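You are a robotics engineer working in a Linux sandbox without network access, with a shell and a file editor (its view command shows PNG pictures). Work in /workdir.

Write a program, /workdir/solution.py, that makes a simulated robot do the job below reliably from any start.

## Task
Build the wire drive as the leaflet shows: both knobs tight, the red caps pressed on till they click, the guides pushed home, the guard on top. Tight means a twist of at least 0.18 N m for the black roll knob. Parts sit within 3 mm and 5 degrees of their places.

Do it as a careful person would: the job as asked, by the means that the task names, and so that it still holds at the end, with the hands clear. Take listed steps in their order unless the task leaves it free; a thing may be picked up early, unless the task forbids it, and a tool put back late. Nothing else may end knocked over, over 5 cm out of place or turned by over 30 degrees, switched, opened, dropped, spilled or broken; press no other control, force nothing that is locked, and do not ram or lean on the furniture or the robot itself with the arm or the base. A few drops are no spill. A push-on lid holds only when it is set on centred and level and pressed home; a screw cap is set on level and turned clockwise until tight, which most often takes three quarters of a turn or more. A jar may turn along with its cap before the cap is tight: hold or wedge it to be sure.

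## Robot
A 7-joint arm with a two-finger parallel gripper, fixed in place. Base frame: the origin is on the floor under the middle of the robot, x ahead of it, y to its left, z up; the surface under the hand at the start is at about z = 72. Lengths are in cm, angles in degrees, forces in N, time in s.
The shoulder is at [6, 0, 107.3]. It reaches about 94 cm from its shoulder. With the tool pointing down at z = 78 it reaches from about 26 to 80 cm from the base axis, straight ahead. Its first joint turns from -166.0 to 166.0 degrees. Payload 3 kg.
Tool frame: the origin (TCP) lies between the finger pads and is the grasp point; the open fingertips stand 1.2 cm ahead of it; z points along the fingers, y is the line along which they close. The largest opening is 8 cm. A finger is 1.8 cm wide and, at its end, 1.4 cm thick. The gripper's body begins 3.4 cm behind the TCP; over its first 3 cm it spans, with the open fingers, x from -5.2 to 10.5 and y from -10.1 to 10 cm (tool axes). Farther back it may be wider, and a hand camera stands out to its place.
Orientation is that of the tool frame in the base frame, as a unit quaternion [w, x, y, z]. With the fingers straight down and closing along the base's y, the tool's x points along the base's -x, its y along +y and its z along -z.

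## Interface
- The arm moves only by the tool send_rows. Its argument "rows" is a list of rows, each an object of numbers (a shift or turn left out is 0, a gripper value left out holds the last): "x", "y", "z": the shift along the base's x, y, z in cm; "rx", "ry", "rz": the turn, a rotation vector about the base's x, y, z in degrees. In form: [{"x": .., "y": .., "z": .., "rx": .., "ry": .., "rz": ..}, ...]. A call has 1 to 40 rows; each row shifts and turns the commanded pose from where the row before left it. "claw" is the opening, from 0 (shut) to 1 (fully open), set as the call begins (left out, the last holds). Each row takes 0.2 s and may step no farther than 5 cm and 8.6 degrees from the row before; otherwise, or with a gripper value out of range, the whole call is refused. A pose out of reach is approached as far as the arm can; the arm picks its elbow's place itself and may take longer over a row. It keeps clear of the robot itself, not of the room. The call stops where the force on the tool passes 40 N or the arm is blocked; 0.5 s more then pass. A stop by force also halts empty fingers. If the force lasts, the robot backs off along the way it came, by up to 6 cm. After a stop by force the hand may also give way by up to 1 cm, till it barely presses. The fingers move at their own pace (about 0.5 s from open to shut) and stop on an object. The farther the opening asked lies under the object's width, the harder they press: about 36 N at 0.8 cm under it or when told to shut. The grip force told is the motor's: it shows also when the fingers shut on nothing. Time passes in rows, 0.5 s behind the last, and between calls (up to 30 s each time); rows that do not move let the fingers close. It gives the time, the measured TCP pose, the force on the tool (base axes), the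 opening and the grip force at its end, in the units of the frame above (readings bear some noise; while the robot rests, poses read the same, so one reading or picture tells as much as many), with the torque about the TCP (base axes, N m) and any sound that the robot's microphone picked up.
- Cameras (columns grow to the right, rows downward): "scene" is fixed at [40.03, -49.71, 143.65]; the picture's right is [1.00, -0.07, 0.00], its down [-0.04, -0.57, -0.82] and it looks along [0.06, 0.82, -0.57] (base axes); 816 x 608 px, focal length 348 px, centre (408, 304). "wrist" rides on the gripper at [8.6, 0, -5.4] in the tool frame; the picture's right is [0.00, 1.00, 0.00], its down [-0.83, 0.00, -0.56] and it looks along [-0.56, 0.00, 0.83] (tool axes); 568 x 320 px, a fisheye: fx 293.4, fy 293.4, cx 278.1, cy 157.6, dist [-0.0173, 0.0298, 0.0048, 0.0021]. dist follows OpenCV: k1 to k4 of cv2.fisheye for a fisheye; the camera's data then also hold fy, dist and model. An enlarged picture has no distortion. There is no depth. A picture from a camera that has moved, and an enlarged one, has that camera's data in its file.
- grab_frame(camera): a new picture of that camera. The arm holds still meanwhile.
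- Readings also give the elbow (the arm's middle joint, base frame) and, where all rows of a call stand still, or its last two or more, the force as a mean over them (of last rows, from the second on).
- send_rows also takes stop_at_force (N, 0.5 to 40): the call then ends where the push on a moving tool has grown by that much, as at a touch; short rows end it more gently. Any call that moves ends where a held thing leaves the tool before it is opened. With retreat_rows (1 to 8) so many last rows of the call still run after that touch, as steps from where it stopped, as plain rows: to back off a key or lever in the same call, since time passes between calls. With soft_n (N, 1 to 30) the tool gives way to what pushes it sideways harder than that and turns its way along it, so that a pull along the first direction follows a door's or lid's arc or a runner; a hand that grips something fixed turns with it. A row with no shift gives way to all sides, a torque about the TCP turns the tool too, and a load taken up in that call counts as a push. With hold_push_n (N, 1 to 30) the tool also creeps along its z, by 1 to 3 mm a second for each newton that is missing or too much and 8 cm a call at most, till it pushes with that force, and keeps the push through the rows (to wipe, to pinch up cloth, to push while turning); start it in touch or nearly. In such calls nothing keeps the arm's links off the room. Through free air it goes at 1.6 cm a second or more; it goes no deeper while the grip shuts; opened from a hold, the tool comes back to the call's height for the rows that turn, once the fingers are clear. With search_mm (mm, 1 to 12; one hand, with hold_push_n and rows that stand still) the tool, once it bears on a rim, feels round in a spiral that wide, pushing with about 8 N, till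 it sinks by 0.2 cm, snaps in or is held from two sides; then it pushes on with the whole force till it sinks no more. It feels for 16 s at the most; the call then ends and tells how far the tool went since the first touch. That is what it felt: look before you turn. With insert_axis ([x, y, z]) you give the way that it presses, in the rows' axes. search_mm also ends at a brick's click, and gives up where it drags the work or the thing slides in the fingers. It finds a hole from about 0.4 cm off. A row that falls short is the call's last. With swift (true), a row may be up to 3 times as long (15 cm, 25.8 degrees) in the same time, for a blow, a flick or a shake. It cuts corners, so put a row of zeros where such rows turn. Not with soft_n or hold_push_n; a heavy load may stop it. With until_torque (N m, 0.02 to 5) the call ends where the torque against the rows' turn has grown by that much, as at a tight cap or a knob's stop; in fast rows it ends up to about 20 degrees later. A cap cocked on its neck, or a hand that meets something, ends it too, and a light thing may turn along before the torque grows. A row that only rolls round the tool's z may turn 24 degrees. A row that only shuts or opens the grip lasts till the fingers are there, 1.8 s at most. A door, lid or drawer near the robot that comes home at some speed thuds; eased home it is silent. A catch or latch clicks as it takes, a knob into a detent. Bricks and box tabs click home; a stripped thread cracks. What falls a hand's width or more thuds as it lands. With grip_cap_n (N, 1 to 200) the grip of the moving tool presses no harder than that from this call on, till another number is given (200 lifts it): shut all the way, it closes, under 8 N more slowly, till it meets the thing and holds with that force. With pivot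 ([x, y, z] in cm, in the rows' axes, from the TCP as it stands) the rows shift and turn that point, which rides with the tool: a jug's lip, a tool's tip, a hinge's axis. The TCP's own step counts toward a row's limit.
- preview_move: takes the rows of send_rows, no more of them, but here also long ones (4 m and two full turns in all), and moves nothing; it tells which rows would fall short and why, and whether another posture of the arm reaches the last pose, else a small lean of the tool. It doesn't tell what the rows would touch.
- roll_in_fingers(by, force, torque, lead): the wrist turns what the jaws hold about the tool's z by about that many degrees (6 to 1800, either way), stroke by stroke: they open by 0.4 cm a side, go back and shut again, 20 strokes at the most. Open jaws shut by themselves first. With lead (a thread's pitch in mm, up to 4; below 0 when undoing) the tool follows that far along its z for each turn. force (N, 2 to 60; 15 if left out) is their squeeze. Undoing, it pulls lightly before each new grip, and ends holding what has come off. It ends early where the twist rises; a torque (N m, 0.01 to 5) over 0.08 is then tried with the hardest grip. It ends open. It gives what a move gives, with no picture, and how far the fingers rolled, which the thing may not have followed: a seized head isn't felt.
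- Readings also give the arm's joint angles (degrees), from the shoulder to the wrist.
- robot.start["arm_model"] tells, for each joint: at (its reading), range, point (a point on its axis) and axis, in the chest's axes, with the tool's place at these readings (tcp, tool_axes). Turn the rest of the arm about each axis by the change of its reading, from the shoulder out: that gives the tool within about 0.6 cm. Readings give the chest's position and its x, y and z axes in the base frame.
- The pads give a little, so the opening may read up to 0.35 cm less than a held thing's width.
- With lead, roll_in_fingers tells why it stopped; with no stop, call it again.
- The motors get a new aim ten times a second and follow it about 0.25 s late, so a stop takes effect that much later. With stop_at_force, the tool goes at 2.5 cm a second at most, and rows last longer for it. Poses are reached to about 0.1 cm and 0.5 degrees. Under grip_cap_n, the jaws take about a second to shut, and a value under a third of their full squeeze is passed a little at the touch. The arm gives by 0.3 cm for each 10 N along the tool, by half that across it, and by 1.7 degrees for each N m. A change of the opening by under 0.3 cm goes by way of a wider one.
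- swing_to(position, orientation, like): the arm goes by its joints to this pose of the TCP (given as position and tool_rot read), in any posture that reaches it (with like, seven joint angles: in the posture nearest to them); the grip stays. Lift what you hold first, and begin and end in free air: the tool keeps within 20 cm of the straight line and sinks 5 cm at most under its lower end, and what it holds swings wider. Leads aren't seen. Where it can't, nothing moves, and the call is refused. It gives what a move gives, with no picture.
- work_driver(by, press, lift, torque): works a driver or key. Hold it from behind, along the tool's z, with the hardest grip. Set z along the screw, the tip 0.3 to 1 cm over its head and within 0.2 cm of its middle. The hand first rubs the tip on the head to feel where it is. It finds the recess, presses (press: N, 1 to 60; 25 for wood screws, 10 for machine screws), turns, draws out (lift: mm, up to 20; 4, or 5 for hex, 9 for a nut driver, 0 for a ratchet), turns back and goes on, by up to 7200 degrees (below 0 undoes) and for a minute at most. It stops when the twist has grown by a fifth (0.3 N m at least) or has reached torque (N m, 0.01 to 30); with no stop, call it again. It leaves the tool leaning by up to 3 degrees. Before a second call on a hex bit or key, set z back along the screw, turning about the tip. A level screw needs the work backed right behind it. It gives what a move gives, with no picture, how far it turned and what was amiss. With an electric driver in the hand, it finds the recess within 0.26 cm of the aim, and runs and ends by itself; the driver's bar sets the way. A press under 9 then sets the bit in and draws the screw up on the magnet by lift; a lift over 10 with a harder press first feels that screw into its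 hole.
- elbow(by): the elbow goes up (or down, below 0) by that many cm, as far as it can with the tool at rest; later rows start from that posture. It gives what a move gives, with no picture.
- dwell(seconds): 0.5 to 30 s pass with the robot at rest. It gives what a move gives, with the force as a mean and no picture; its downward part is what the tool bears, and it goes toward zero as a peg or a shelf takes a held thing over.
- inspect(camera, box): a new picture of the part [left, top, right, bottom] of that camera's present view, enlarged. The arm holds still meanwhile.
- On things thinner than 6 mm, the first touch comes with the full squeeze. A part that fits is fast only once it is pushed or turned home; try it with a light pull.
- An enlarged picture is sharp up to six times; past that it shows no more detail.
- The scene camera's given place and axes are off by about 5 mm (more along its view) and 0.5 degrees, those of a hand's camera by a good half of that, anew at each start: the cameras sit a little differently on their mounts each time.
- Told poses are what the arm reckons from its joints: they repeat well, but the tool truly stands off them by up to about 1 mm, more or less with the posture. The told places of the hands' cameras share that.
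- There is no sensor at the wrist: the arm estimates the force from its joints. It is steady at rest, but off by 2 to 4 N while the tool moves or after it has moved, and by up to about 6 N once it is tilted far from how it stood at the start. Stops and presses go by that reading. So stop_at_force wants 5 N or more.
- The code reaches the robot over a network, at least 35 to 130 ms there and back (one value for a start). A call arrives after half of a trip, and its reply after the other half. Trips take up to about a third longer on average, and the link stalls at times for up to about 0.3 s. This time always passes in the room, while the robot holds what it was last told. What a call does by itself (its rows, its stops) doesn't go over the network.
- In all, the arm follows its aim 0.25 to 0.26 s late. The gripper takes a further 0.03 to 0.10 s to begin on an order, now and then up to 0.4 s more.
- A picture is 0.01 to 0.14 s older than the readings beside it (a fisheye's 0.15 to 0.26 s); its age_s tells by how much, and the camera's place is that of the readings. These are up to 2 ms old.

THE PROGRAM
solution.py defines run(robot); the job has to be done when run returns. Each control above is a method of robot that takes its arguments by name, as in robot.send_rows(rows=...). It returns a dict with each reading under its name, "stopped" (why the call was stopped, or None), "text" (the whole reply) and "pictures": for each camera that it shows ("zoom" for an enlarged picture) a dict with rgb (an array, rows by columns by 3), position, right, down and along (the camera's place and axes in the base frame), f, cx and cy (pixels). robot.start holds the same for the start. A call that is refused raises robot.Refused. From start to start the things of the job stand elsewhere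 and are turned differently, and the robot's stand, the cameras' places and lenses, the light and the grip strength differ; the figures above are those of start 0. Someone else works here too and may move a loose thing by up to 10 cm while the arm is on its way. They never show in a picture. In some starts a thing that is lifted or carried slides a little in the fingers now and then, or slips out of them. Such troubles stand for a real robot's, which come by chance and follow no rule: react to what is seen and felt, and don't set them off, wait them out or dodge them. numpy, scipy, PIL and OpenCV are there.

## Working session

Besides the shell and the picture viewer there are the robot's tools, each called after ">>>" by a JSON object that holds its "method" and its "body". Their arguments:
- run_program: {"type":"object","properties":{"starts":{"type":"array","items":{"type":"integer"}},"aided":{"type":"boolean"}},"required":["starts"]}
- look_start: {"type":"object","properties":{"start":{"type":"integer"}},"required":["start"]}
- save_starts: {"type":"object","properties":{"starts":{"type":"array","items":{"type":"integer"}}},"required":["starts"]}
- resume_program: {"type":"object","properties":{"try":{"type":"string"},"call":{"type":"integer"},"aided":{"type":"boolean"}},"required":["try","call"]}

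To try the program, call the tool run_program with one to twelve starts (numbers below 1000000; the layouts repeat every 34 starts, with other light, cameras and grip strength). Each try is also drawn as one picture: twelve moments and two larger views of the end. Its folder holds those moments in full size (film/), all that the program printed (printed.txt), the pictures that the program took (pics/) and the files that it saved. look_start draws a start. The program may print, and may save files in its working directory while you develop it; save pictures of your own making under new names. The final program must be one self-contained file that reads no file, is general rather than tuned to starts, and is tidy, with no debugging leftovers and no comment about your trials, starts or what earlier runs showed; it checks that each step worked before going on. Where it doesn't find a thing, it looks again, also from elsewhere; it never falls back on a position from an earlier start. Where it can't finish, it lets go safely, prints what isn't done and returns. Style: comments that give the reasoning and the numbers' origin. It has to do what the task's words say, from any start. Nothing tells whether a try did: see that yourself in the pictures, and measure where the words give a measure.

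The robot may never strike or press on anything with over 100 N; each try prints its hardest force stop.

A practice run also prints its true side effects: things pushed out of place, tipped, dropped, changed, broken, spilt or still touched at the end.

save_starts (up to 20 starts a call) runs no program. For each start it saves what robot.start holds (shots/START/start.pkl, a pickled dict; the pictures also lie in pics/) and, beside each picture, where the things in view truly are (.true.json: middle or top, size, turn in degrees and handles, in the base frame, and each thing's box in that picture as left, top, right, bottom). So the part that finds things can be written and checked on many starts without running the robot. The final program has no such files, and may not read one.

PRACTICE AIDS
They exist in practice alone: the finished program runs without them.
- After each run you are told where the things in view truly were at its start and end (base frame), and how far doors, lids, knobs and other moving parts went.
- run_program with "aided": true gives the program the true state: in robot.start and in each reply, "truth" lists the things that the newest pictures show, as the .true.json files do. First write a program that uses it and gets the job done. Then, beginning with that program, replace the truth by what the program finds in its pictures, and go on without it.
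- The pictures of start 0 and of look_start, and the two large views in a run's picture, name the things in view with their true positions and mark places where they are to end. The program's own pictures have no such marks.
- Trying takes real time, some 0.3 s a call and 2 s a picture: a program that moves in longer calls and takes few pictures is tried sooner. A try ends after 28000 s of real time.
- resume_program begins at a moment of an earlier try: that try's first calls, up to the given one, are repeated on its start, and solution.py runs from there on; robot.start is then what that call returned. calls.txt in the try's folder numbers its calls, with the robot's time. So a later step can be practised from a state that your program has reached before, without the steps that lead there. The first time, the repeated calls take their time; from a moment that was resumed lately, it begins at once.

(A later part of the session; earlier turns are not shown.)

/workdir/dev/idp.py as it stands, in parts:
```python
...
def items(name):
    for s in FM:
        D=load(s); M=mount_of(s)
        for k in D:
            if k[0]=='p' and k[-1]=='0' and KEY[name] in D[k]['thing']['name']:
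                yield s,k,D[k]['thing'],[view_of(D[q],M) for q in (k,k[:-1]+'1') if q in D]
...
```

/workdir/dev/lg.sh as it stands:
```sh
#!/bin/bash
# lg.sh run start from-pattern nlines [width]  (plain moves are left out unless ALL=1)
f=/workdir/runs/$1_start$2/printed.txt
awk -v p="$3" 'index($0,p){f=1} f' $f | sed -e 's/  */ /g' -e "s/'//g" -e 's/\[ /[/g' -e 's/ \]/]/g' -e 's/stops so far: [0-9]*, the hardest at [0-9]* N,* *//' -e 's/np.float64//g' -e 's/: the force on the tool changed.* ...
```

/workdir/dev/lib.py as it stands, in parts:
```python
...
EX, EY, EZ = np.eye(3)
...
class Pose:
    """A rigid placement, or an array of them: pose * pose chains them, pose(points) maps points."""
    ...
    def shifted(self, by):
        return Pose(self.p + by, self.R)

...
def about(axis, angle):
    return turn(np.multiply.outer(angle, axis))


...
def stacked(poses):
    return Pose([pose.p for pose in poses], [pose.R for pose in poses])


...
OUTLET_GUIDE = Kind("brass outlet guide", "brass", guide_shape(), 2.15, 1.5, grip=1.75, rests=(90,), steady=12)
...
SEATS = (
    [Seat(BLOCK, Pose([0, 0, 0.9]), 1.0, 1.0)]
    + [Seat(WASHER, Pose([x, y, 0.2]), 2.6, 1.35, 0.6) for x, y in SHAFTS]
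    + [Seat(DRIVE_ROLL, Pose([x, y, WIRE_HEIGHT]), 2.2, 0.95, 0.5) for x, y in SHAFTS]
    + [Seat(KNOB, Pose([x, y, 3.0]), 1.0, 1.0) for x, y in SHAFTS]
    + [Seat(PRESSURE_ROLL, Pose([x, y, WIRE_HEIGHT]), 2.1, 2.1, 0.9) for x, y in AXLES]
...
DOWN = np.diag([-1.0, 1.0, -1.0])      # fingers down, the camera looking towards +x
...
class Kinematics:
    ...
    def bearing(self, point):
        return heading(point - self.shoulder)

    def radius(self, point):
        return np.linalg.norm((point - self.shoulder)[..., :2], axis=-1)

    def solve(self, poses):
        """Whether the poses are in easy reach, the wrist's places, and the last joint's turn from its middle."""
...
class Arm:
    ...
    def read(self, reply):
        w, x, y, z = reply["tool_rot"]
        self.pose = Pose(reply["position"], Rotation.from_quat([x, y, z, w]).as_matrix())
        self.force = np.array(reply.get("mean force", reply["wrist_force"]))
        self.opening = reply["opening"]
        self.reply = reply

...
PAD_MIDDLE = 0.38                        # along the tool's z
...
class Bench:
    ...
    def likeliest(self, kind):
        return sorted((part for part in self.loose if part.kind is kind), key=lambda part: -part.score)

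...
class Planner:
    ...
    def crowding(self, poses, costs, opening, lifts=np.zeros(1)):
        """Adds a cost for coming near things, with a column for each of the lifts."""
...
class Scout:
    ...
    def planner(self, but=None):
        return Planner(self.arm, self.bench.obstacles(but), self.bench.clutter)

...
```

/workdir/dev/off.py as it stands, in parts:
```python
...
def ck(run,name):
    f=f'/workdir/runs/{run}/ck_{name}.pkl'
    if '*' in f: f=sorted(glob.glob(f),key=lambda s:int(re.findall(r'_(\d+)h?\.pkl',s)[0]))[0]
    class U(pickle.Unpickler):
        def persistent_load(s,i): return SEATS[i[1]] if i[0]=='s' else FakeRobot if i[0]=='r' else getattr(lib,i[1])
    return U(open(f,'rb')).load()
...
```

```bash
cd /workdir; ALL=1 dev/lg.sh 021 77 "seated #85" 8 200; grep -h "snap" runs/021_start*/printed.txt | grep send_rows | sed -e 's/  */ /g' | cut -c1-200; dev/lg.sh 021 77 "=== 11" 150 120 | grep -v "housing #\|found\|grip" | head -100
```

```text
[711.4] seated #85 a=0.76 [-0.022 -0.017 0.194] [-0.7 0.9 -0.]
[719.0] n=13 {stop_at_force: 13} -> [64.61 30.14 82.48] err [0.078 0.021 0.992] F [0.1 0.7 1.1] op 0.0 | [stopped in row 12
[720.8] pressed True snap
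[720.8] housing #86 True a=0.58 [68.456 30.473 78.087] [-0.3 0.1 35.5]
[720.8] seated #86 a=0.79 [-0.025 -0.014 0.206] [-0.8 0.7 -0.]
[720.8] === 10 red axle cap 
[723.9] found #87 1.8s [(redcap, 0.71, [61.99, 13.75, 72.63], 0)]
[723.9] plan 0.83 [61.986 13.748 73.458] yaw 60 lean 0 [-0. 0. 0.83] askew 0 2.3s
[ 703.9] send_rows n=13 {'stop_at_force': 13} -> [52.23 26.66 82.46] err [ 0.046 -0.03 0.87 ] F [-0.7 -1.7 6.6] M [0.0, 0.14, 0.14] op 0.0 | ['heard: snap', 'stops so far: 3, the hardest at 45 N', 'st
[ 835.8] send_rows n=13 {'stop_at_force': 13} -> [58.89 25.7 82.46] err [-0.027 -0.028 0.869] F [ 0.7 -0.3 3.4] M [0.03, 0.01, 0.07] op 0.0 | ['heard: snap', 'stops so far: 3, the hardest at 45 N', 's
[ 673.7] send_rows n=13 {'stop_at_force': 13} -> [50.63 24. 82.38] err [ 0.028 -0.012 0.86 ] F [-1.5 -1.2 3.2] M [0.25, -0.14, 0.03] op 0.0 | ['heard: snap', 'stopped in row 10: the force on the tool 
[ 709.4] send_rows n=1 {'claw': 0.26875} -> [64.51 30.17 81.39] err [-0.034 -0.056 0.1 ] F [ 2.1 0.5 -0.2] M [-0.13, 0.16, -0.04] op 2.11 | ['heard: snap']
[ 753.9] send_rows n=13 {'stop_at_force': 13} -> [70.11 34.07 82.32] err [ 0.019 -0.002 0.859] F [1.3 1.4 2.8] M [-0.17, 0.18, -0.06] op 0.0 | ['heard: snap', 'stopped in row 13: the force on the tool
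[ 725.1] send_rows n=13 {'stop_at_force': 13} -> [50.17 31.48 82.45] err [0.052 0.035 0.91 ] F [0. 0.6 0.5] M [-0.05, 0.1, 0.04] op 0.0 | ['heard: snap', 'stopped in row 10: the force on the tool chan
[ 760.9] send_rows n=13 {'stop_at_force': 13} -> [54.95 26.73 82.45] err [-0.015 0.029 0.885] F [ 0.1 -0.4 2.5] M [-0.02, 0.07, 0.08] op 0.0 | ['heard: snap', 'stopped in row 11: the force on the tool
[755.8] === 11 white inlet guide 
[758.3] plan 5.14 [53.865 58.937 74.92] yaw -45 lean 10 [-1.619 0. 1.275] askew 80 0.6s
[768.0] hold #96 a=0.68 open 1.38 [-1.616 -0.005 1.149] axis [0.983 0.002 -0.185] spin 0.0
[768.0] seating 1.77 yaw 0 drop 0.0
[771.9] hold #97 a=0.73 open 1.38 [-1.552 -0.007 1.221] axis [0.867 0.02 -0.498] spin 0.4
[771.9] SETBACK it has shifted in the fingers
[771.9] === 11 white inlet guide (held)
[775.2] seating 1.5 yaw 1 drop 0.0
[776.7] hold #98 a=0.70 open 1.38 [-1.554 -0.013 1.235] axis [0.866 0.024 -0.5] spin 0.4
[778.9] hold #99 a=0.72 open 1.38 [-1.534 -0.018 1.223] axis [0.859 0.037 -0.51] spin 0.5
[783.1] proud 2.21 F [-4.5 -4.4 -1.5]
[784.4] n=11 {stop_at_force: 8} -> [59.35 23.93 79.53] err [-1.825 -1.307 0.095] F [1.1 1.5 1.] op 1.38 | [stopped in ro
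[784.4] hold #100 a=0.67 open 1.38 [-1.558 -0.01 1.202] axis [0.86 0.028 -0.509] spin 0.5
[784.4] proud 2.15 F [1.1 1.5 1.]
[789.3] proud 1.9 F [1.1 0.5 0.9]
[790.5] n=9 {stop_at_force: 8} -> [59.67 24. 79.35] err [-1.401 -1.03 0.039] F [1.2 0.7 1.3] op 1.38 | [stopped in row 3
[790.5] hold #101 a=0.67 open 1.38 [-1.597 -0.022 1.195] axis [0.862 0.035 -0.506] spin 0.4
[790.5] proud 1.82 F [1.2 0.7 1.3]
[793.7] proud 1.86 F [1.6 0.2 1.3]
[795.0] n=9 {stop_at_force: 8} -> [59.64 24.11 79.13] err [-1.331 -0.975 -0.056] F [1.3 0.2 1.9] op 1.38 | [stopped in r
[795.0] hold #102 a=0.66 open 1.38 [-1.577 -0.041 1.141] axis [0.862 0.047 -0.505] spin 0.4
[795.0] proud 1.83 F [1.3 0.2 1.9]
[799.8] proud 1.87 F [0.4 0.1 1.3]
[801.0] n=9 {stop_at_force: 8} -> [59.63 24.18 79.2] err [-1.364 -0.974 0.029] F [-0.6 -0.3 1.9] op 1.38 | [stopped in r
[801.0] hold #103 a=0.67 open 1.38 [-1.558 -0.044 1.125] axis [0.862 0.049 -0.504] spin 0.4
[801.0] proud 1.82 F [-0.6 -0.3 1.9]
[805.7] proud 1.83 F [0.5 0.1 0.1]
[806.9] n=9 {stop_at_force: 8} -> [59.75 24.07 79.24] err [-1.341 -0.973 0.007] F [0.6 0.2 0.3] op 1.38 | [stopped in ro
[806.9] hold #104 a=0.67 open 1.38 [-1.564 -0.045 1.095] axis [0.863 0.05 -0.503] spin 0.4
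[806.9] proud 1.8 F [0.6 0.2 0.3]
[811.6] proud 1.98 F [0.9 0. 0.1]
[813.1] n=10 {stop_at_force: 8} -> [59.77 24.18 79.33] err [-1.369 -0.953 -0.013] F [1.5 -0.5 -0.3] op 1.38 | [stopped i
[813.1] hold #105 a=0.70 open 1.38 [-1.558 -0.043 1.056] axis [0.865 0.046 -0.499] spin 0.4
[813.1] proud 1.74 F [1.5 -0.5 -0.3]
[817.8] proud 1.91 F [1.7 -1. -0.3]
[819.2] n=10 {stop_at_force: 8} -> [59.76 24.23 78.98] err [-1.345 -0.92 -0.01] F [1. -1.2 -0.4] op 1.38 | [stopped in r
[819.2] hold #106 a=0.68 open 1.38 [-1.532 -0.048 1.025] axis [0.865 0.046 -0.5] spin 0.4
[819.2] proud 1.76 F [1. -1.2 -0.4]
[823.9] proud 1.88 F [1.9 0.7 0.]
[825.2] n=9 {stop_at_force: 8} -> [59.75 24.37 79.12] err [-1.266 -0.932 -0.041] F [2.1 -0.3 0.7] op 1.38 | [stopped in 
[825.2] hold #107 a=0.65 open 1.38 [-1.528 -0.058 1.001] axis [0.865 0.052 -0.499] spin 0.4
[825.2] proud 1.7 F [2.1 -0.3 0.7]
[830.0] proud 1.92 F [2.8 -0.2 1.]
[831.5] n=10 {stop_at_force: 8} -> [59.98 24.13 79.13] err [-1.253 -0.917 -0.011] F [2.5 -1.1 1.4] op 1.38 | [stopped in
[831.5] hold #108 a=0.68 open 1.38 [-1.511 -0.051 0.959] axis [0.868 0.047 -0.495] spin 0.4
[831.5] proud 1.69 F [2.5 -1.1 1.4]
[832.3] SETBACK it does not go in
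[832.3] === 11 white inlet guide (held)
[845.7] plan 6.64 [43.066 38.715 74.895] yaw -270 lean 25 [-1.333 -0. 1.663] askew 65 0.8s
[854.3] hold #111 a=0.81 open 1.34 [-1.524 0.011 2.226] axis [0.818 -0.003 -0.575] spin -0.0
[861.7] put down [45.847 42.667 73.928]
[861.7] === 11 white inlet guide 
[863.6] plan 2.08 [45.538 40.764 74.766] yaw -269 lean 15 [-1.574 -0. 1.268] askew 75 0.6s
[872.3] hold #114 a=0.48 open 1.38 [-1.692 -0.009 1.202] axis [0.978 0.004 -0.21] spin -0.0
[872.3] seating 1.8 yaw 0 drop 0.0
[875.7] hold #115 a=0.75 open 1.38 [-1.814 -0.01 1.521] axis [0.862 0.019 -0.506] spin 0.4
[875.7] SETBACK it has shifted in the fingers
[875.7] === 11 white inlet guide (held)
[879.0] seating 1.22 yaw 1 drop 0.0
[880.4] hold #116 a=0.81 open 1.38 [-1.983 -0.019 1.643] axis [0.858 0.024 -0.513] spin 0.4
[882.6] hold #117 a=0.76 open 1.38 [-1.897 -0.035 1.589] axis [0.856 0.042 -0.516] spin 0.4
[886.8] proud 1.87 F [1.1 -0.3 1.4]
[888.1] n=9 {stop_at_force: 8} -> [59.46 23.97 79.53] err [-1.298 -0.961 0.016] F [0.4 -0.3 0.6] op 1.38 | [stopped in r
[888.1] hold #118 a=0.69 open 1.38 [-1.858 -0.036 1.562] axis [0.855 0.044 -0.516] spin 0.4
[888.1] proud 1.8 F [0.4 -0.3 0.6]
[892.8] proud 1.84 F [1.3 -0.2 0.2]
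[894.0] n=9 {stop_at_force: 8} -> [59.45 23.98 79.55] err [-1.369 -0.977 0.013] F [-0.4 -0.6 1.1] op 1.38 | [stopped in 
[894.0] hold #119 a=0.70 open 1.38 [-1.79 -0.034 1.513] axis [0.855 0.045 -0.517] spin 0.5
[894.0] proud 1.88 F [-0.4 -0.6 1.1]
[898.7] proud 1.87 F [0.4 0.9 1.1]
[900.0] n=9 {stop_at_force: 8} -> [59.46 24.03 79.35] err [-1.399 -1.008 -0.066] F [-0.8 -0.4 1.4] op 1.38 | [stopped in
[900.0] hold #120 a=0.65 open 1.38 [-1.879 -0.041 1.524] axis [0.854 0.053 -0.518] spin 0.5
[900.0] proud 1.76 F [-0.8 -0.4 1.4]
[904.7] proud 1.89 F [1.5 0.7 1.7]
[906.0] n=9 {stop_at_force: 8} -> [59.42 24.09 79.39] err [-1.338 -0.969 0.012] F [0.1 -0.5 0.9] op 1.38 | [stopped in r
[906.0] hold #121 a=0.64 open 1.38 [-1.8 -0.044 1.448] axis [0.854 0.058 -0.518] spin 0.5
[906.0] proud 1.86 F [0.1 -0.5 0.9]
[908.4] proud 1.86 F [1.5 -0.5 1.1]
[909.6] n=9 {stop_at_force: 8} -> [59.52 23.98 79.43] err [-1.4 -1.002 0.041] F [1.1 -1. 1.6] op 1.38 | [stopped in row 
[909.6] hold #122 a=0.64 open 1.38 [-1.812 -0.046 1.451] axis [0.855 0.06 -0.515] spin 0.4
[909.6] proud 1.84 F [1.1 -1. 1.6]
[914.3] proud 1.86 F [2.6 0.7 0.7]
[915.6] n=9 {stop_at_force: 8} -> [59.53 24.04 79.57] err [-1.331 -0.99 0.028] F [0.8 -0.9 2.2] op 1.38 | [stopped in ro
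[915.6] hold #123 a=0.62 open 1.38 [-1.865 -0.045 1.419] axis [0.858 0.053 -0.511] spin 0.4
[915.6] proud 1.77 F [0.8 -0.9 2.2]
[920.3] proud 1.89 F [1.9 2.2 0.8]
[921.8] n=9 {stop_at_force: 8} -> [59.6 24.11 79.2] err [-1.27 -0.896 -0.016] F [1.9 1. 1.8] op 1.38 | [stopped in row 5
[921.8] hold #124 a=0.67 open 1.38 [-1.975 -0.05 1.372] axis [0.862 0.044 -0.505] spin 0.4
[921.8] proud 1.6 F [1.9 1. 1.8]
[926.5] proud 1.95 F [1.3 1.5 1.2]
[928.2] n=10 {stop_at_force: 8} -> [59.57 24.29 79.25] err [-1.175 -0.851 -0.063] F [-0.2 1.1 1.3] op 1.38 | [stopped in
[928.2] hold #125 a=0.69 open 1.38 [-1.97 -0.05 1.284] axis [0.866 0.04 -0.499] spin 0.3
[928.2] proud 1.57 F [-0.2 1.1 1.3]
[932.9] proud 1.94 F [0.8 0.6 -0.4]
[934.5] n=10 {stop_at_force: 8} -> [59.81 24.01 79.21] err [-1.168 -0.856 0.03] F [1.5 0.3 0.3] op 1.38 | [stopped in ro
[934.5] hold #126 a=0.68 open 1.38 [-2.003 -0.064 1.255] axis [0.865 0.047 -0.499] spin 0.3
[934.5] proud 1.52 F [1.5 0.3 0.3]
[935.4] SETBACK it does not go in
[935.4] === 11 white inlet guide (held)
[946.3] n=10 {stop_at_force: 6} -> [42.65 39.48 74.63] err [-0.015 -0.005 0.032] F [0.9 -0.3 0.8] op 1.38 | [stopped in 
```

```bash
cd /workdir; grep -n "snap" -B2 -A2 runs/021_start77/calls.txt | cut -c1-300 | head -12; grep -n "708.0\] proud" -B6 -A3 runs/021_start77/printed.txt | sed -e 's/  */ /g' | cut -c1-220;  dev/lg.sh 021 77 "=== 12" 14 150; cd dev; cat > t16.py <<'E'
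from off import *
b=ck('021_start77','12_*'); B=b.bench; seat=SEATS[12]
part=B.likeliest(OUTLET_GUIDE)[0]; pl=b.planner(part); goal=B.housing*seat.pose
print(b.arm.joints.radius(goal.p), B.housing.yaw, b.arm.joints.bearing(goal.p))
for flip in (0,180):
  for lean in range(-30,31,5):
    R=about(EZ,B.housing.yaw)@about(EY,lean)@DOWN@about(EZ,flip)
    out=[]
    for grip in (1.75,):
      t=Pose(goal(EZ*grip)-PAD_MIDDLE*R[:,2],R)
      for sh in (0*EZ,2.8*goal.axis,2.8*goal.axis+5*EZ):
        ok,w,roll=b.arm.joints.solve(t.shifted(sh)); out.append((bool(ok),round(float(np.linalg.norm(w-b.arm.joints.shoulder)),1),round(float(roll))))
      T=stacked([t]); out.append(pl.crowding(T,np.zeros(1),1.85).round(1).item())
    print(flip,lean,out)
E
python3 t16.py
```

```text
[984.6] === 12 brass outlet guide 
[987.7] found #134 0.9s [(braguide, 0.69, [80.72, 14.18, 73.94], 90)]
[987.7] plan 31.6 [82.022 13.005 74.922] yaw -42 lean 0 [1.75 -0. 0.98] askew 90 1.2s
[991.0] found #135 0.1s [(braguide, 0.67, [80.81, 14.23, 73.85], 93)]
[997.0] hold #136 a=0.80 open 1.38 [1.779 0.005 0.837] axis [-1. -0.004 -0.014] spin -179.9
[997.0] grip 28.2
[1011.8] put down [45.847 42.667 73.928]
[1011.8] === 12 brass outlet guide 
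[1013.9] found #137 0.1s [(braguide, 0.71, [45.89, 42.61, 73.94], 90)]
[1013.9] plan 30.72 [45.883 44.356 74.622] yaw -270 lean 0 [1.75 0. 0.68] askew 90 0.6s
[1016.4] found #138 0.1s [(braguide, 0.67, [45.93, 42.72, 73.94], 90)]
[1022.4] hold #139 a=0.74 open 1.38 [1.778 0.016 0.75] axis [-0.999 -0.008 0.033] spin 0.2
[1022.4] grip 27.8
[1032.9] put down [45.847 42.667 73.928]
76.85664479305937 35.39784959114824 26.883085126704888
0 -30 [(True, 62.3, 25), (True, 64.9, 28), (True, 64.0, 29), inf]
0 -25 [(True, 63.1, 29), (True, 65.8, 31), (True, 65.0, 32), inf]
0 -20 [(True, 64.2, 32), (True, 66.9, 33), (True, 66.3, 34), inf]
0 -15 [(True, 65.5, 34), (True, 68.2, 35), (True, 67.6, 35), inf]
0 -10 [(True, 66.9, 35), (True, 69.6, 36), (True, 69.2, 36), inf]
0 -5 [(True, 68.5, 36), (True, 71.2, 36), (True, 70.8, 37), inf]
0 0 [(True, 70.2, 37), (False, 72.9, 37), (False, 72.6, 37), inf]
0 5 [(False, 71.9, 37), (False, 74.7, 37), (False, 74.4, 37), inf]
0 10 [(False, 73.8, 37), (False, 76.5, 38), (False, 76.3, 37), inf]
0 15 [(False, 75.7, 38), (False, 78.5, 38), (False, 78.3, 38), 1.4]
0 20 [(False, 77.6, 38), (False, 80.4, 38), (False, 80.2, 38), 0.6]
0 25 [(False, 79.6, 38), (False, 82.4, 38), (False, 82.2, 38), 0.6]
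0 30 [(False, 81.6, 38), (False, 84.4, 38), (False, 84.2, 38), 0.3]
180 -30 [(False, 62.3, -155), (False, 64.9, -152), (False, 64.0, -151), inf]
180 -25 [(False, 63.1, -151), (False, 65.8, -149), (False, 65.0, -148), inf]
180 -20 [(False, 64.2, -148), (False, 66.9, -147), (False, 66.3, -146), inf]
180 -15 [(False, 65.5, -146), (True, 68.2, -145), (True, 67.6, -145), inf]
180 -10 [(True, 66.9, -145), (True, 69.6, -144), (True, 69.2, -144), inf]
180 -5 [(True, 68.5, -144), (True, 71.2, -144), (True, 70.8, -143), inf]
180 0 [(True, 70.2, -143), (False, 72.9, -143), (False, 72.6, -143), inf]
180 5 [(False, 71.9, -143), (False, 74.7, -143), (False, 74.4, -143), inf]
180 10 [(False, 73.8, -143), (False, 76.5, -142), (False, 76.3, -143), inf]
180 15 [(False, 75.7, -142), (False, 78.5, -142), (False, 78.3, -142), 1.4]
180 20 [(False, 77.6, -142), (False, 80.4, -142), (False, 80.2, -142), 0.6]
180 25 [(False, 79.6, -142), (False, 82.4, -142), (False, 82.2, -142), 0.6]
180 30 [(False, 81.6, -142), (False, 84.4, -142), (False, 84.2, -142), 0.3]
```

```bash
cd /workdir; dev/lg.sh 021 70 "675.7] === 10" 40 170 | grep "found\|plan\|SETB\|put"; dev/lg.sh 021 80 "=== 0" 40 170 | grep "found\|plan\|SETB\|put" | tail -12;  dev/lg.sh 021 86 "=== 7" 30 170 | grep -v housing; dev/lg.sh 021 76 "=== 0" 100 170 | grep -v "housing\|shape"| head -70
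```

```text
[677.6] found #88 1.2s [(redcap, 0.7, [48.61, 7.56, 72.68], 180)]
[677.6] plan 67.76 [48.564 7.405 73.627] yaw 75 lean 25 [0.254 0. 0.924] askew 155 1.6s
[681.8] found #89 0.1s []
[681.8] SETBACK it is no longer there
[687.6] found #90 0.5s []
[689.7] found #91 2.4s [(redcap, 0.74, [43.01, 12.59, 72.68], 180), (braguide, 0.72, [61.94, 3.53, 73.95], 90)]
[694.0] found #92 0.4s [(redcap, 0.71, [43.01, 12.78, 72.68], 180)]
[694.0] plan 67.5 [42.961 12.491 73.669] yaw -100 lean 50 [-0.575 -0. 0.862] askew 130 4.1s
[700.9] found #93 0.1s [(redcap, 0.68, [42.96, 12.76, 73.02], 179)]
[721.6] put down [30.969 36.789 74.13]
[723.9] found #95 0.5s [(redcap, 0.7, [30.71, 36.51, 74.08], 90)]
[723.9] plan 38.16 [30.618 36.783 74.921] yaw -251 lean 50 [-0.459 0.001 0.766] askew 40 0.9s
[727.3] found #96 0.3s [(redcap, 0.57, [30.66, 36.54, 74.09], 90)]
[727.3] SETBACK it is no longer there
[733.8] found #97 1.2s [(redcap, 0.71, [30.73, 36.58, 74.08], 90)]
[733.8] plan 38.16 [30.642 36.863 74.923] yaw -253 lean 50 [-0.459 0.001 0.766] askew 40 1.5s
[737.4] found #98 0.3s [(redcap, 0.6, [30.65, 36.52, 74.09], 90)]
[737.4] SETBACK it is no longer there
[745.2] found #99 0.6s [(redcap, 0.75, [30.69, 36.48, 74.08], 90)]
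[745.2] plan 38.15 [30.603 36.757 74.924] yaw -252 lean 50 [-0.459 0.001 0.766] askew 40 0.9s
[749.4] found #100 0.4s [(redcap, 0.58, [30.66, 36.49, 74.09], 90)]
[749.4] SETBACK it is no longer there
[756.4] found #101 0.4s [(redcap, 0.71, [30.69, 36.47, 74.08], 90)]
[756.4] plan 38.15 [30.597 36.746 74.922] yaw -252 lean 50 [-0.459 0.001 0.766] askew 40 0.8s
[759.7] found #102 0.4s [(redcap, 0.59, [30.64, 36.54, 74.09], 90)]
[759.7] SETBACK it is no longer there
[84.3] found #11 2.1s [(brablock, 0.79, [13.49, 52.64, 72.48], 90)]
[84.3] plan 128.39 [12.772 52.975 73.59] yaw -200 lean 20 [0.365 0.065 1.311] askew 70 2.5s
[92.9] found #12 0.2s [(brablock, 0.42, [12.77, 53.05, 73.88], 0)]
[92.9] SETBACK it is no longer there
[101.3] found #13 3.4s [(brablock, 0.73, [13.56, 52.67, 72.47], 90)]
[101.3] plan 128.93 [12.849 53.02 73.577] yaw -200 lean 20 [0.364 0.08 1.311] askew 70 3.8s
[110.3] found #14 0.2s [(brablock, 0.5, [12.91, 52.97, 73.88], 0)]
[110.3] SETBACK it is no longer there
[119.3] found #15 2.5s [(brablock, 0.84, [13.49, 52.63, 72.48], 90)]
[119.3] plan 129.22 [13.359 52.648 73.587] yaw -190 lean 20 [-0.257 0. 1.085] askew 71 3.0s
[128.7] found #16 0.4s []
[128.7] SETBACK it is no longer there
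[578.6] === 7 black pressure roll 
[581.9] found #64 2.7s [(redcap, 0.88, [68.19, 4.57, 73.83], 0), (blaroll, 0.87, [64.44, 0.9, 73.76], 0)]
[581.9] plan 4.81 [64.439 0.898 74.588] yaw -75 lean 0 [-0.001 0.001 0.83] askew 0 3.3s
[588.1] found #65 0.1s [(blaroll, 0.9, [64.49, 0.82, 73.77], 0)]
[594.5] hold #66 a=0.83 open 3.94 [-0.014 -0.005 0.812] axis [0.007 0. -1.] spin 150.0
[594.5] grip 36.1
[597.7] n=27 {} -> [55. 15.77 85.32] err [17.543 -27.54 5.647] F [0.1 -0.3 -0.9] op 0.0 | [stopped in row 10: the held thing left the tool; the commanded pose is now the 
[597.7] SETBACK it slipped in the fingers
[597.7] === 7 black pressure roll (held)
[602.6] found #67 0.7s []
[605.1] found #68 4.9s [(blaroll, 0.84, [59.74, 8.22, 73.77], 0), (blaroll, 0.75, [42.39, 17.9, 72.57], 0), (redcap, 0.74, [51.59, 7.63, 72.63], 0), (braguide, 0.69, [65.
[611.7] found #69 0.9s [(braguide, 0.85, [66.43, 11.9, 73.95], 90), (blaroll, 0.84, [59.87, 8.27, 73.76], 0)]
[611.7] plan 4.58 [59.87 8.274 74.586] yaw 70 lean 0 [-0.001 -0.001 0.83] askew 0 7.6s
[614.7] found #70 0.3s [(blaroll, 0.88, [62.74, 9.29, 73.76], 0)]
[614.7] SETBACK it is no longer there
[614.7] === 7 black pressure roll 
[622.5] found #71 1.4s [(blaroll, 0.83, [62.71, 9.31, 73.76], 0), (redcap, 0.53, [67.72, 4.87, 74.17], 101), (braguide, 0.5, [66.46, 11.66, 73.95], 90)]
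[625.6] found #72 10.6s [(redcap, 0.8, [68.0, 4.65, 73.83], 0), (blaroll, 0.79, [62.58, 9.35, 73.76], 0), (redcap, 0.77, [51.58, 7.74, 72.63], 0), (braguide, 0.68, [66.09
[638.0] found #73 1.7s [(redcap, 0.88, [68.21, 4.55, 73.83], 0), (braguide, 0.79, [66.53, 12.02, 73.95], 90), (blaroll, 0.76, [62.73, 9.29, 73.77], 0)]
[638.0] plan 5.0 [62.734 9.29 74.598] yaw -20 lean 0 [-0.001 -0. 0.83] askew 0 14.9s
[641.5] found #74 0.1s [(blaroll, 0.86, [62.74, 9.25, 73.76], 0)]
[648.8] hold #75 a=0.87 open 3.86 [0.024 -0.007 0.797] axis [0.003 -0.001 -1.] spin 160.0
[648.8] grip 35.8
[648.8] seating 4.64 yaw 85 drop 0.45
[651.7] hold #76 a=0.88 open 3.86 [0.007 -0.009 0.81] axis [0.006 -0.002 -1.] spin 160.0
[654.2] hold #77 a=0.87 open 3.86 [0.018 -0.007 0.804] axis [0.004 -0.001 -1.] spin 160.0
[655.5] proud 2.23 F [0.9 0.4 -1.6]
[658.0] proud 0.46 F [2.2 -0.7 -0.7]
[0.0] === 0 brass guide block 
[13.1] found #1 8.6s [(bluroll, 0.91, [5.7, 57.02, 73.73], 0), (brawasher, 0.91, [5.81, 40.45, 74.2], 0), (brawasher, 0.9, [-2.6, 40.42, 74.2], 0), (bluroll, 0.89, [-6.49
[13.1] found #2 8.8s [(bluroll, 0.93, [5.7, 56.98, 73.73], 0), (bluroll, 0.91, [-6.48, 53.15, 73.73], 0), (brawasher, 0.89, [-2.57, 40.38, 74.2], 0), (blaknob, 0.86, [0.1
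[13.1] found #3 7.8s [(bluroll, 0.93, [5.82, 57.03, 73.73], 0), (blaroll, 0.84, [39.3, 46.31, 73.77], 0), (brawasher, 0.81, [5.96, 40.5, 74.2], 0), (blaknob, 0.77, [12.71
[13.1] found #4 7.0s [(brawasher, 0.84, [5.89, 40.37, 74.2], 0), (redcap, 0.83, [46.91, 32.81, 72.63], 0), (blaknob, 0.81, [12.68, 62.63, 73.38], 0), (blaroll, 0.8, [39.2
[13.1] found #5 10.3s [(blaroll, 0.86, [39.36, 46.27, 73.77], 0), (braguide, 0.79, [46.55, 46.21, 73.95], 90), (redcap, 0.76, [55.69, 35.19, 72.89], 90), (redcap, 0.74, [
[13.1] found #6 17.5s [(blaroll, 0.82, [39.24, 46.25, 73.77], 0), (braguide, 0.73, [46.4, 46.7, 73.95], 90), (redcap, 0.55, [64.93, 71.16, 72.89], 83), (whiguide, 0.52, [
[13.1] survey 71 s white [188. 184. 170.] [(brablock, 0.69, [12.3, 36.5, 73.9]), (brablock, 0.42, [53.7, 52.9, 75.1]), (brawasher, 0.91, [5.8, 40.4, 74.2]), (brawasher, 0
[46.0] found #7 0.8s [(brablock, 0.8, [12.13, 36.58, 73.88], 0)]
[46.0] plan 0.31 [12.127 36.581 75.262] yaw -182 lean 0 [0. 0. 1.38] askew 0 1.0s
[50.2] found #8 0.1s [(brablock, 0.69, [12.09, 36.58, 73.88], 0)]
[56.2] hold #9 a=0.74 open 0.93 [-0.052 0.018 1.429] axis [-0.017 -0.008 -1.] spin -0.7
[56.2] grip 45.4
[56.2] seating 0.18 yaw 179 drop 0.0
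[58.6] hold #10 a=0.92 open 0.93 [-0.069 0.004 1.447] axis [-0.024 0.002 -1.] spin -1.3
[60.7] hold #11 a=0.83 open 0.93 [0.002 0.016 1.394] axis [-0.018 -0.01 -1.] spin -2.1
[64.8] proud 1.16 F [0.5 -0.6 -1.]
[66.3] n=6 {stop_at_force: 8} -> [25.29 51.7 81.36] err [0.021 -0.024 0.873] F [0.4 -0.9 1.] op 0.93 | [stopped in row 5
[66.3] hold #12 a=0.79 open 0.93 [0.063 0.035 1.369] axis [-0.021 -0.006 -1.] spin -2.5
[66.3] proud 1.02 F [0.4 -0.9 1.]
[71.3] proud 1.17 F [-0.1 1.2 -0.4]
[72.8] n=6 {stop_at_force: 8} -> [25.32 51.85 81.44] err [0.039 0.06 0.983] F [-1.2 0.1 0.9] op 0.93 | [stopped in row 5
[72.8] hold #13 a=0.78 open 0.93 [0.141 0.043 1.326] axis [-0.025 -0.005 -1.] spin -2.4
[72.8] proud 1.14 F [-1.2 0.1 0.9]
[77.5] proud 1.16 F [0.1 0.8 -0.5]
[78.9] n=6 {stop_at_force: 8} -> [25.11 51.72 81.43] err [-0.008 -0.017 1.003] F [0.2 -0.4 0.3] op 0.93 | [stopped in row 4
[78.9] hold #14 a=0.82 open 0.93 [-0.055 0.033 1.428] axis [-0.014 -0.01 -1.] spin -1.8
[78.9] proud 1.03 F [0.2 -0.4 0.3]
[83.7] proud 1.15 F [0.4 0.7 0.1]
[84.8] n=6 {stop_at_force: 8} -> [25.33 51.87 81.44] err [0.012 0.001 0.907] F [-0.5 0.3 0.8] op 0.93 | [stopped in row 3
[84.8] hold #15 a=0.76 open 0.93 [-0.023 0.036 1.408] axis [-0.014 -0.014 -1.] spin -2.0
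[84.8] proud 1.06 F [-0.5 0.3 0.8]
[89.7] proud 1.16 F [0.5 0.6 -1.]
[91.2] n=6 {stop_at_force: 8} -> [25.3 51.73 81.34] err [0.009 0.04 0.835] F [0. 0.7 -0.3] op 0.93 | [stopped in row 5
[91.2] hold #16 a=0.81 open 0.93 [0.04 0.037 1.377] axis [-0.018 -0.009 -1.] spin -2.4
[91.2] proud 0.99 F [0. 0.7 -0.3]
[96.0] proud 1.17 F [0.2 0.3 -1.]
[97.5] n=6 {stop_at_force: 8} -> [25.28 51.73 81.35] err [-0.07 -0.04 0.879] F [0. 0.9 1.] op 0.93 | [stopped in row 5
[97.5] hold #17 a=0.77 open 0.93 [0.021 0.034 1.392] axis [-0.018 -0.008 -1.] spin -2.4
[97.5] proud 0.99 F [0. 0.9 1.]
[102.3] proud 1.21 F [0.1 -0.7 -0.4]
[103.5] n=6 {stop_at_force: 8} -> [25.1 51.72 81.43] err [0.039 0.008 0.957] F [-0.1 0.4 0.] op 0.93 | [stopped in row 3
[103.5] hold #18 a=0.79 open 0.93 [-0.045 0.038 1.421] axis [-0.014 -0.012 -1.] spin -2.0
[103.5] proud 1.04 F [-0.1 0.4 0.]
[108.3] proud 1.18 F [0.1 0.7 -0.9]
[109.5] n=6 {stop_at_force: 8} -> [25.3 51.95 81.45] err [0.006 -0.001 0.945] F [0.7 -0.2 0.3] op 0.93 | [stopped in row 3
[109.5] hold #19 a=0.77 open 0.93 [-0.023 0.038 1.409] axis [-0.014 -0.014 -1.] spin -2.0
[109.5] proud 1.07 F [0.7 -0.2 0.3]
[114.5] proud 1.15 F [1.9 1. 0.]
[116.0] n=6 {stop_at_force: 8} -> [25.31 51.7 81.37] err [0.035 0.101 0.858] F [2.1 1.1 1.3] op 0.93 | [stopped in row 5
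[116.0] hold #20 a=0.78 open 0.93 [0.034 0.033 1.383] axis [-0.018 -0.009 -1.] spin -2.1
[116.0] proud 1.01 F [2.1 1.1 1.3]
[116.9] SETBACK it does not go in
[116.9] === 0 brass guide block (held)
[121.1] seating 0.21 yaw 178 drop 0.0
[122.1] hold #21 a=0.93 open 0.93 [-0.078 0.012 1.46] axis [-0.026 0.004 -1.] spin -1.4
[124.5] hold #22 a=0.83 open 0.93 [0.002 0.024 1.399] axis [-0.017 -0.012 -1.] spin -1.7
[128.7] proud 1.22 F [0.7 0.7 -1.]
[130.3] n=6 {stop_at_force: 8} -> [25.29 51.71 81.33] err [-0.022 -0.011 0.798] F [1.1 0.4 0.] op 0.93 | [stopped in row 5
[130.3] hold #23 a=0.78 open 0.93 [0.026 0.033 1.385] axis [-0.017 -0.011 -1.] spin -1.9
[130.3] proud 0.9 F [1.1 0.4 0.]
[132.0] proud 1.24 F [1. 0.5 -0.6]
[133.1] n=6 {stop_at_force: 8} -> [25.33 51.75 81.4] err [-0.014 -0.012 0.899] F [0.3 0.2 -0.5] op 0.93 | [stopped in row 3
[133.1] hold #24 a=0.79 open 0.93 [0.058 0.036 1.369] axis [-0.019 -0.014 -1.] spin -2.2
[133.1] proud 0.98 F [0.3 0.2 -0.5]
[137.9] proud 1.18 F [-0.3 1.8 -1.6]
[139.4] n=6 {stop_at_force: 8} -> [25.2 51.75 81.4] err [0.058 -0.026 0.868] F [1. 1.7 -0.2] op 0.93 | [stopped in row 5
[139.4] hold #25 a=0.78 open 0.93 [0.231 0.039 1.282] axis [-0.03 -0.008 -1.] spin -2.0
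[139.4] proud 1.07 F [1. 1.7 -0.2]
[144.3] proud 1.23 F [-0.3 0.9 -0.3]
```

```bash
cd /workdir; cat > dev/hops.py <<'E'
import re,glob,sys,collections
D=collections.defaultdict(list)
for f in sorted(sum([glob.glob(f'/workdir/runs/{r}_*/printed.txt') for r in sys.argv[1:]],[])):
    kind=None;n=0; txt=open(f).read()
    for blk in txt.split('===')[1:]:
        kind=' '.join(blk.split('\n')[0].split()[1:4]).replace(' (held)','')
        P=re.findall(r'proud (\S+) F \[([^\]]*)\]',blk)
        if P:
            F=[float(x) for x in P[-1][1].split()]
            D[kind].append(f"{len(P)//2}{'x' if 'not go in' in blk else ''}{'P' if 'pressed' in blk and 'cap' not in kind else ''}{'!' if 'not home' in blk else ''}")
for k,v in D.items(): print(f'{k:22s}',' '.join(v))
E
python3 dev/hops.py 020 021; ALL=1; grep -n "78.9\] proud" -A12 runs/021_start76/printed.txt | sed -e 's/  */ /g' | cut -c1-170; dev/lg.sh 021 76 "=== 2" 40 170 | grep -v "housing\|shape"| head -24; cat dev/grid.py
```

```text
brass guide block      3 3 8 3 1 1 1 9x 5 3 1
brass thrust washer    1 1 1 1P 3 1 3 1 1 1 1 2 1 1 1 4 1 1 1
blue drive roll        1 1 2 1 1 1 1 1 1 1 1 2 1 1 1 5 1
black roll knob        1 1 3 1 1 1 2 1 1 3 3 3 2 1 1
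black pressure roll    1 1 1 1 1 1 2 1 1 1 1 1 1
red axle cap           9x 9x 1! 9x 1! 7 1! 1 9x 1 1 1 1 1 1
white inlet guide      1P 9x 9x 1P 2
brass outlet guide     2 1
amber guard            1x 1
[180.1] === 2 brass thrust washer 
[184.2] found #34 0.8s [(brawasher, 0.68, [-2.55, 40.45, 74.19], 0)]
[184.2] plan 2.73 [-2.555 40.446 75.171] yaw 80 lean 0 [-0.001 0. 0.98] askew 0 1.7s
[187.2] found #35 0.4s [(brawasher, 0.59, [-2.65, 40.6, 73.97], 2)]
[193.6] hold #36 a=0.82 open 2.65 [-0.036 0.004 0.806] axis [-0.044 -0.005 -0.999] spin -100.0
[193.6] grip 44.7
[196.4] n=12 {} -> [33.78 39.51 79.53] err [-12.748 0.033 -0.018] F [3.9 -2.8 -2.7] op 0.0 | [stopped in row 10: the held thing left the tool; the commanded pose is now t
[196.4] SETBACK it slipped in the fingers
[196.4] === 2 brass thrust washer (held)
[201.8] found #37 0.9s [(blaroll, 0.91, [34.55, 35.99, 72.56], 0)]
[204.3] found #38 3.8s [(blaroll, 0.85, [34.59, 35.96, 72.57], 0), (redcap, 0.81, [46.81, 32.89, 72.63], 0), (blaroll, 0.78, [39.21, 46.35, 73.77], 0), (braguide, 0.78, [
[220.6] found #39 14.3s [(bluroll, 0.92, [5.69, 57.17, 73.73], 0), (bluroll, 0.9, [-6.52, 53.37, 73.73], 0), (blaknob, 0.81, [0.1, 56.39, 74.58], 0), (whiguide, 0.79, [-2
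[220.6] found #40 14.3s [(bluroll, 0.93, [5.81, 57.16, 73.73], 0), (bluroll, 0.9, [-6.36, 53.33, 73.73], 0), (blaknob, 0.8, [0.25, 56.43, 74.58], 0), (blaknob, 0.79, [12.
[220.6] found #41 13.7s [(bluroll, 0.92, [5.92, 57.09, 73.73], 0), (brawasher, 0.84, [22.14, 49.77, 78.68], 12), (blaroll, 0.75, [39.25, 46.47, 74.13], 10), (blaknob, 0.7
[220.6] found #42 12.7s [(bluroll, 0.9, [5.83, 57.13, 73.73], 0), (bluroll, 0.83, [-6.28, 53.3, 73.73], 0), (blaroll, 0.83, [34.65, 36.04, 72.57], 0), (blaknob, 0.8, [0.3
[220.6] found #43 12.2s [(blaroll, 0.85, [39.33, 46.46, 73.77], 0), (blaroll, 0.75, [34.78, 36.1, 72.57], 0), (redcap, 0.75, [46.87, 33.0, 72.63], 0), (braguide, 0.75, [4
[220.6] found #44 14.3s [(blaroll, 0.82, [39.33, 46.47, 73.77], 0), (redcap, 0.8, [46.9, 32.95, 72.63], 0), (braguide, 0.76, [46.54, 46.9, 73.95], 90), (blaknob, 0.46, [3
[220.6] survey 85 s white [188. 184. 170.] [(brablock, 0.42, [-8.8, 73.1, 72.5]), (brawasher, 0.7, [14.7, 40.2, 72.2]), (brawasher, 0.68, [21.7, 49.5, 79.0]), (bluroll, 0
[220.6] SETBACK it was not found
[220.6] === 2 brass thrust washer 
[254.7] found #45 0.4s [(brawasher, 0.81, [14.22, 40.02, 72.2], 0)]
[268.3] found #46 12.7s [(bluroll, 0.91, [5.72, 56.95, 73.73], 0), (whiguide, 0.91, [-2.21, 60.36, 73.95], 90), (brawasher, 0.9, [14.38, 39.9, 72.2], 0), (bluroll, 0.88, 
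[268.3] found #47 11.3s [(whiguide, 0.95, [-2.22, 60.47, 73.95], 90), (bluroll, 0.94, [5.72, 57.01, 73.73], 0), (bluroll, 0.87, [-6.52, 53.21, 73.73], 0), (blaknob, 0.86,
[268.3] found #48 14.5s [(bluroll, 0.93, [5.76, 56.99, 73.73], 0), (brawasher, 0.9, [14.38, 39.96, 72.2], 0), (blaroll, 0.82, [39.29, 46.25, 73.77], 0), (blaknob, 0.82, [
import sys,cv2,numpy as np
out,nc,sz=sys.argv[1],int(sys.argv[2]),int(sys.argv[3])
ims=[]
for n in sys.argv[4:]:
    im=cv2.imread(n); f=sz/im.shape[1]
    im=cv2.resize(im,None,fx=f,fy=f,interpolation=cv2.INTER_AREA if f<1 else cv2.INTER_CUBIC)
    cv2.putText(im,n.split('/')[-1][:-4],(4,16),0,.5,(0,0,255),1); ims.append(im)
h=max(i.shape[0] for i in ims); w=max(i.shape[1] for i in ims)
ims=[cv2.copyMakeBorder(i,0,h-i.shape[0],0,w-i.shape[1],0) for i in ims]
while len(ims)%nc: ims.append(np.zeros_like(ims[0]))
cv2.imwrite(out,np.vstack([np.hstack(ims[i:i+nc]) for i in range(0,len(ims),nc)]))
```

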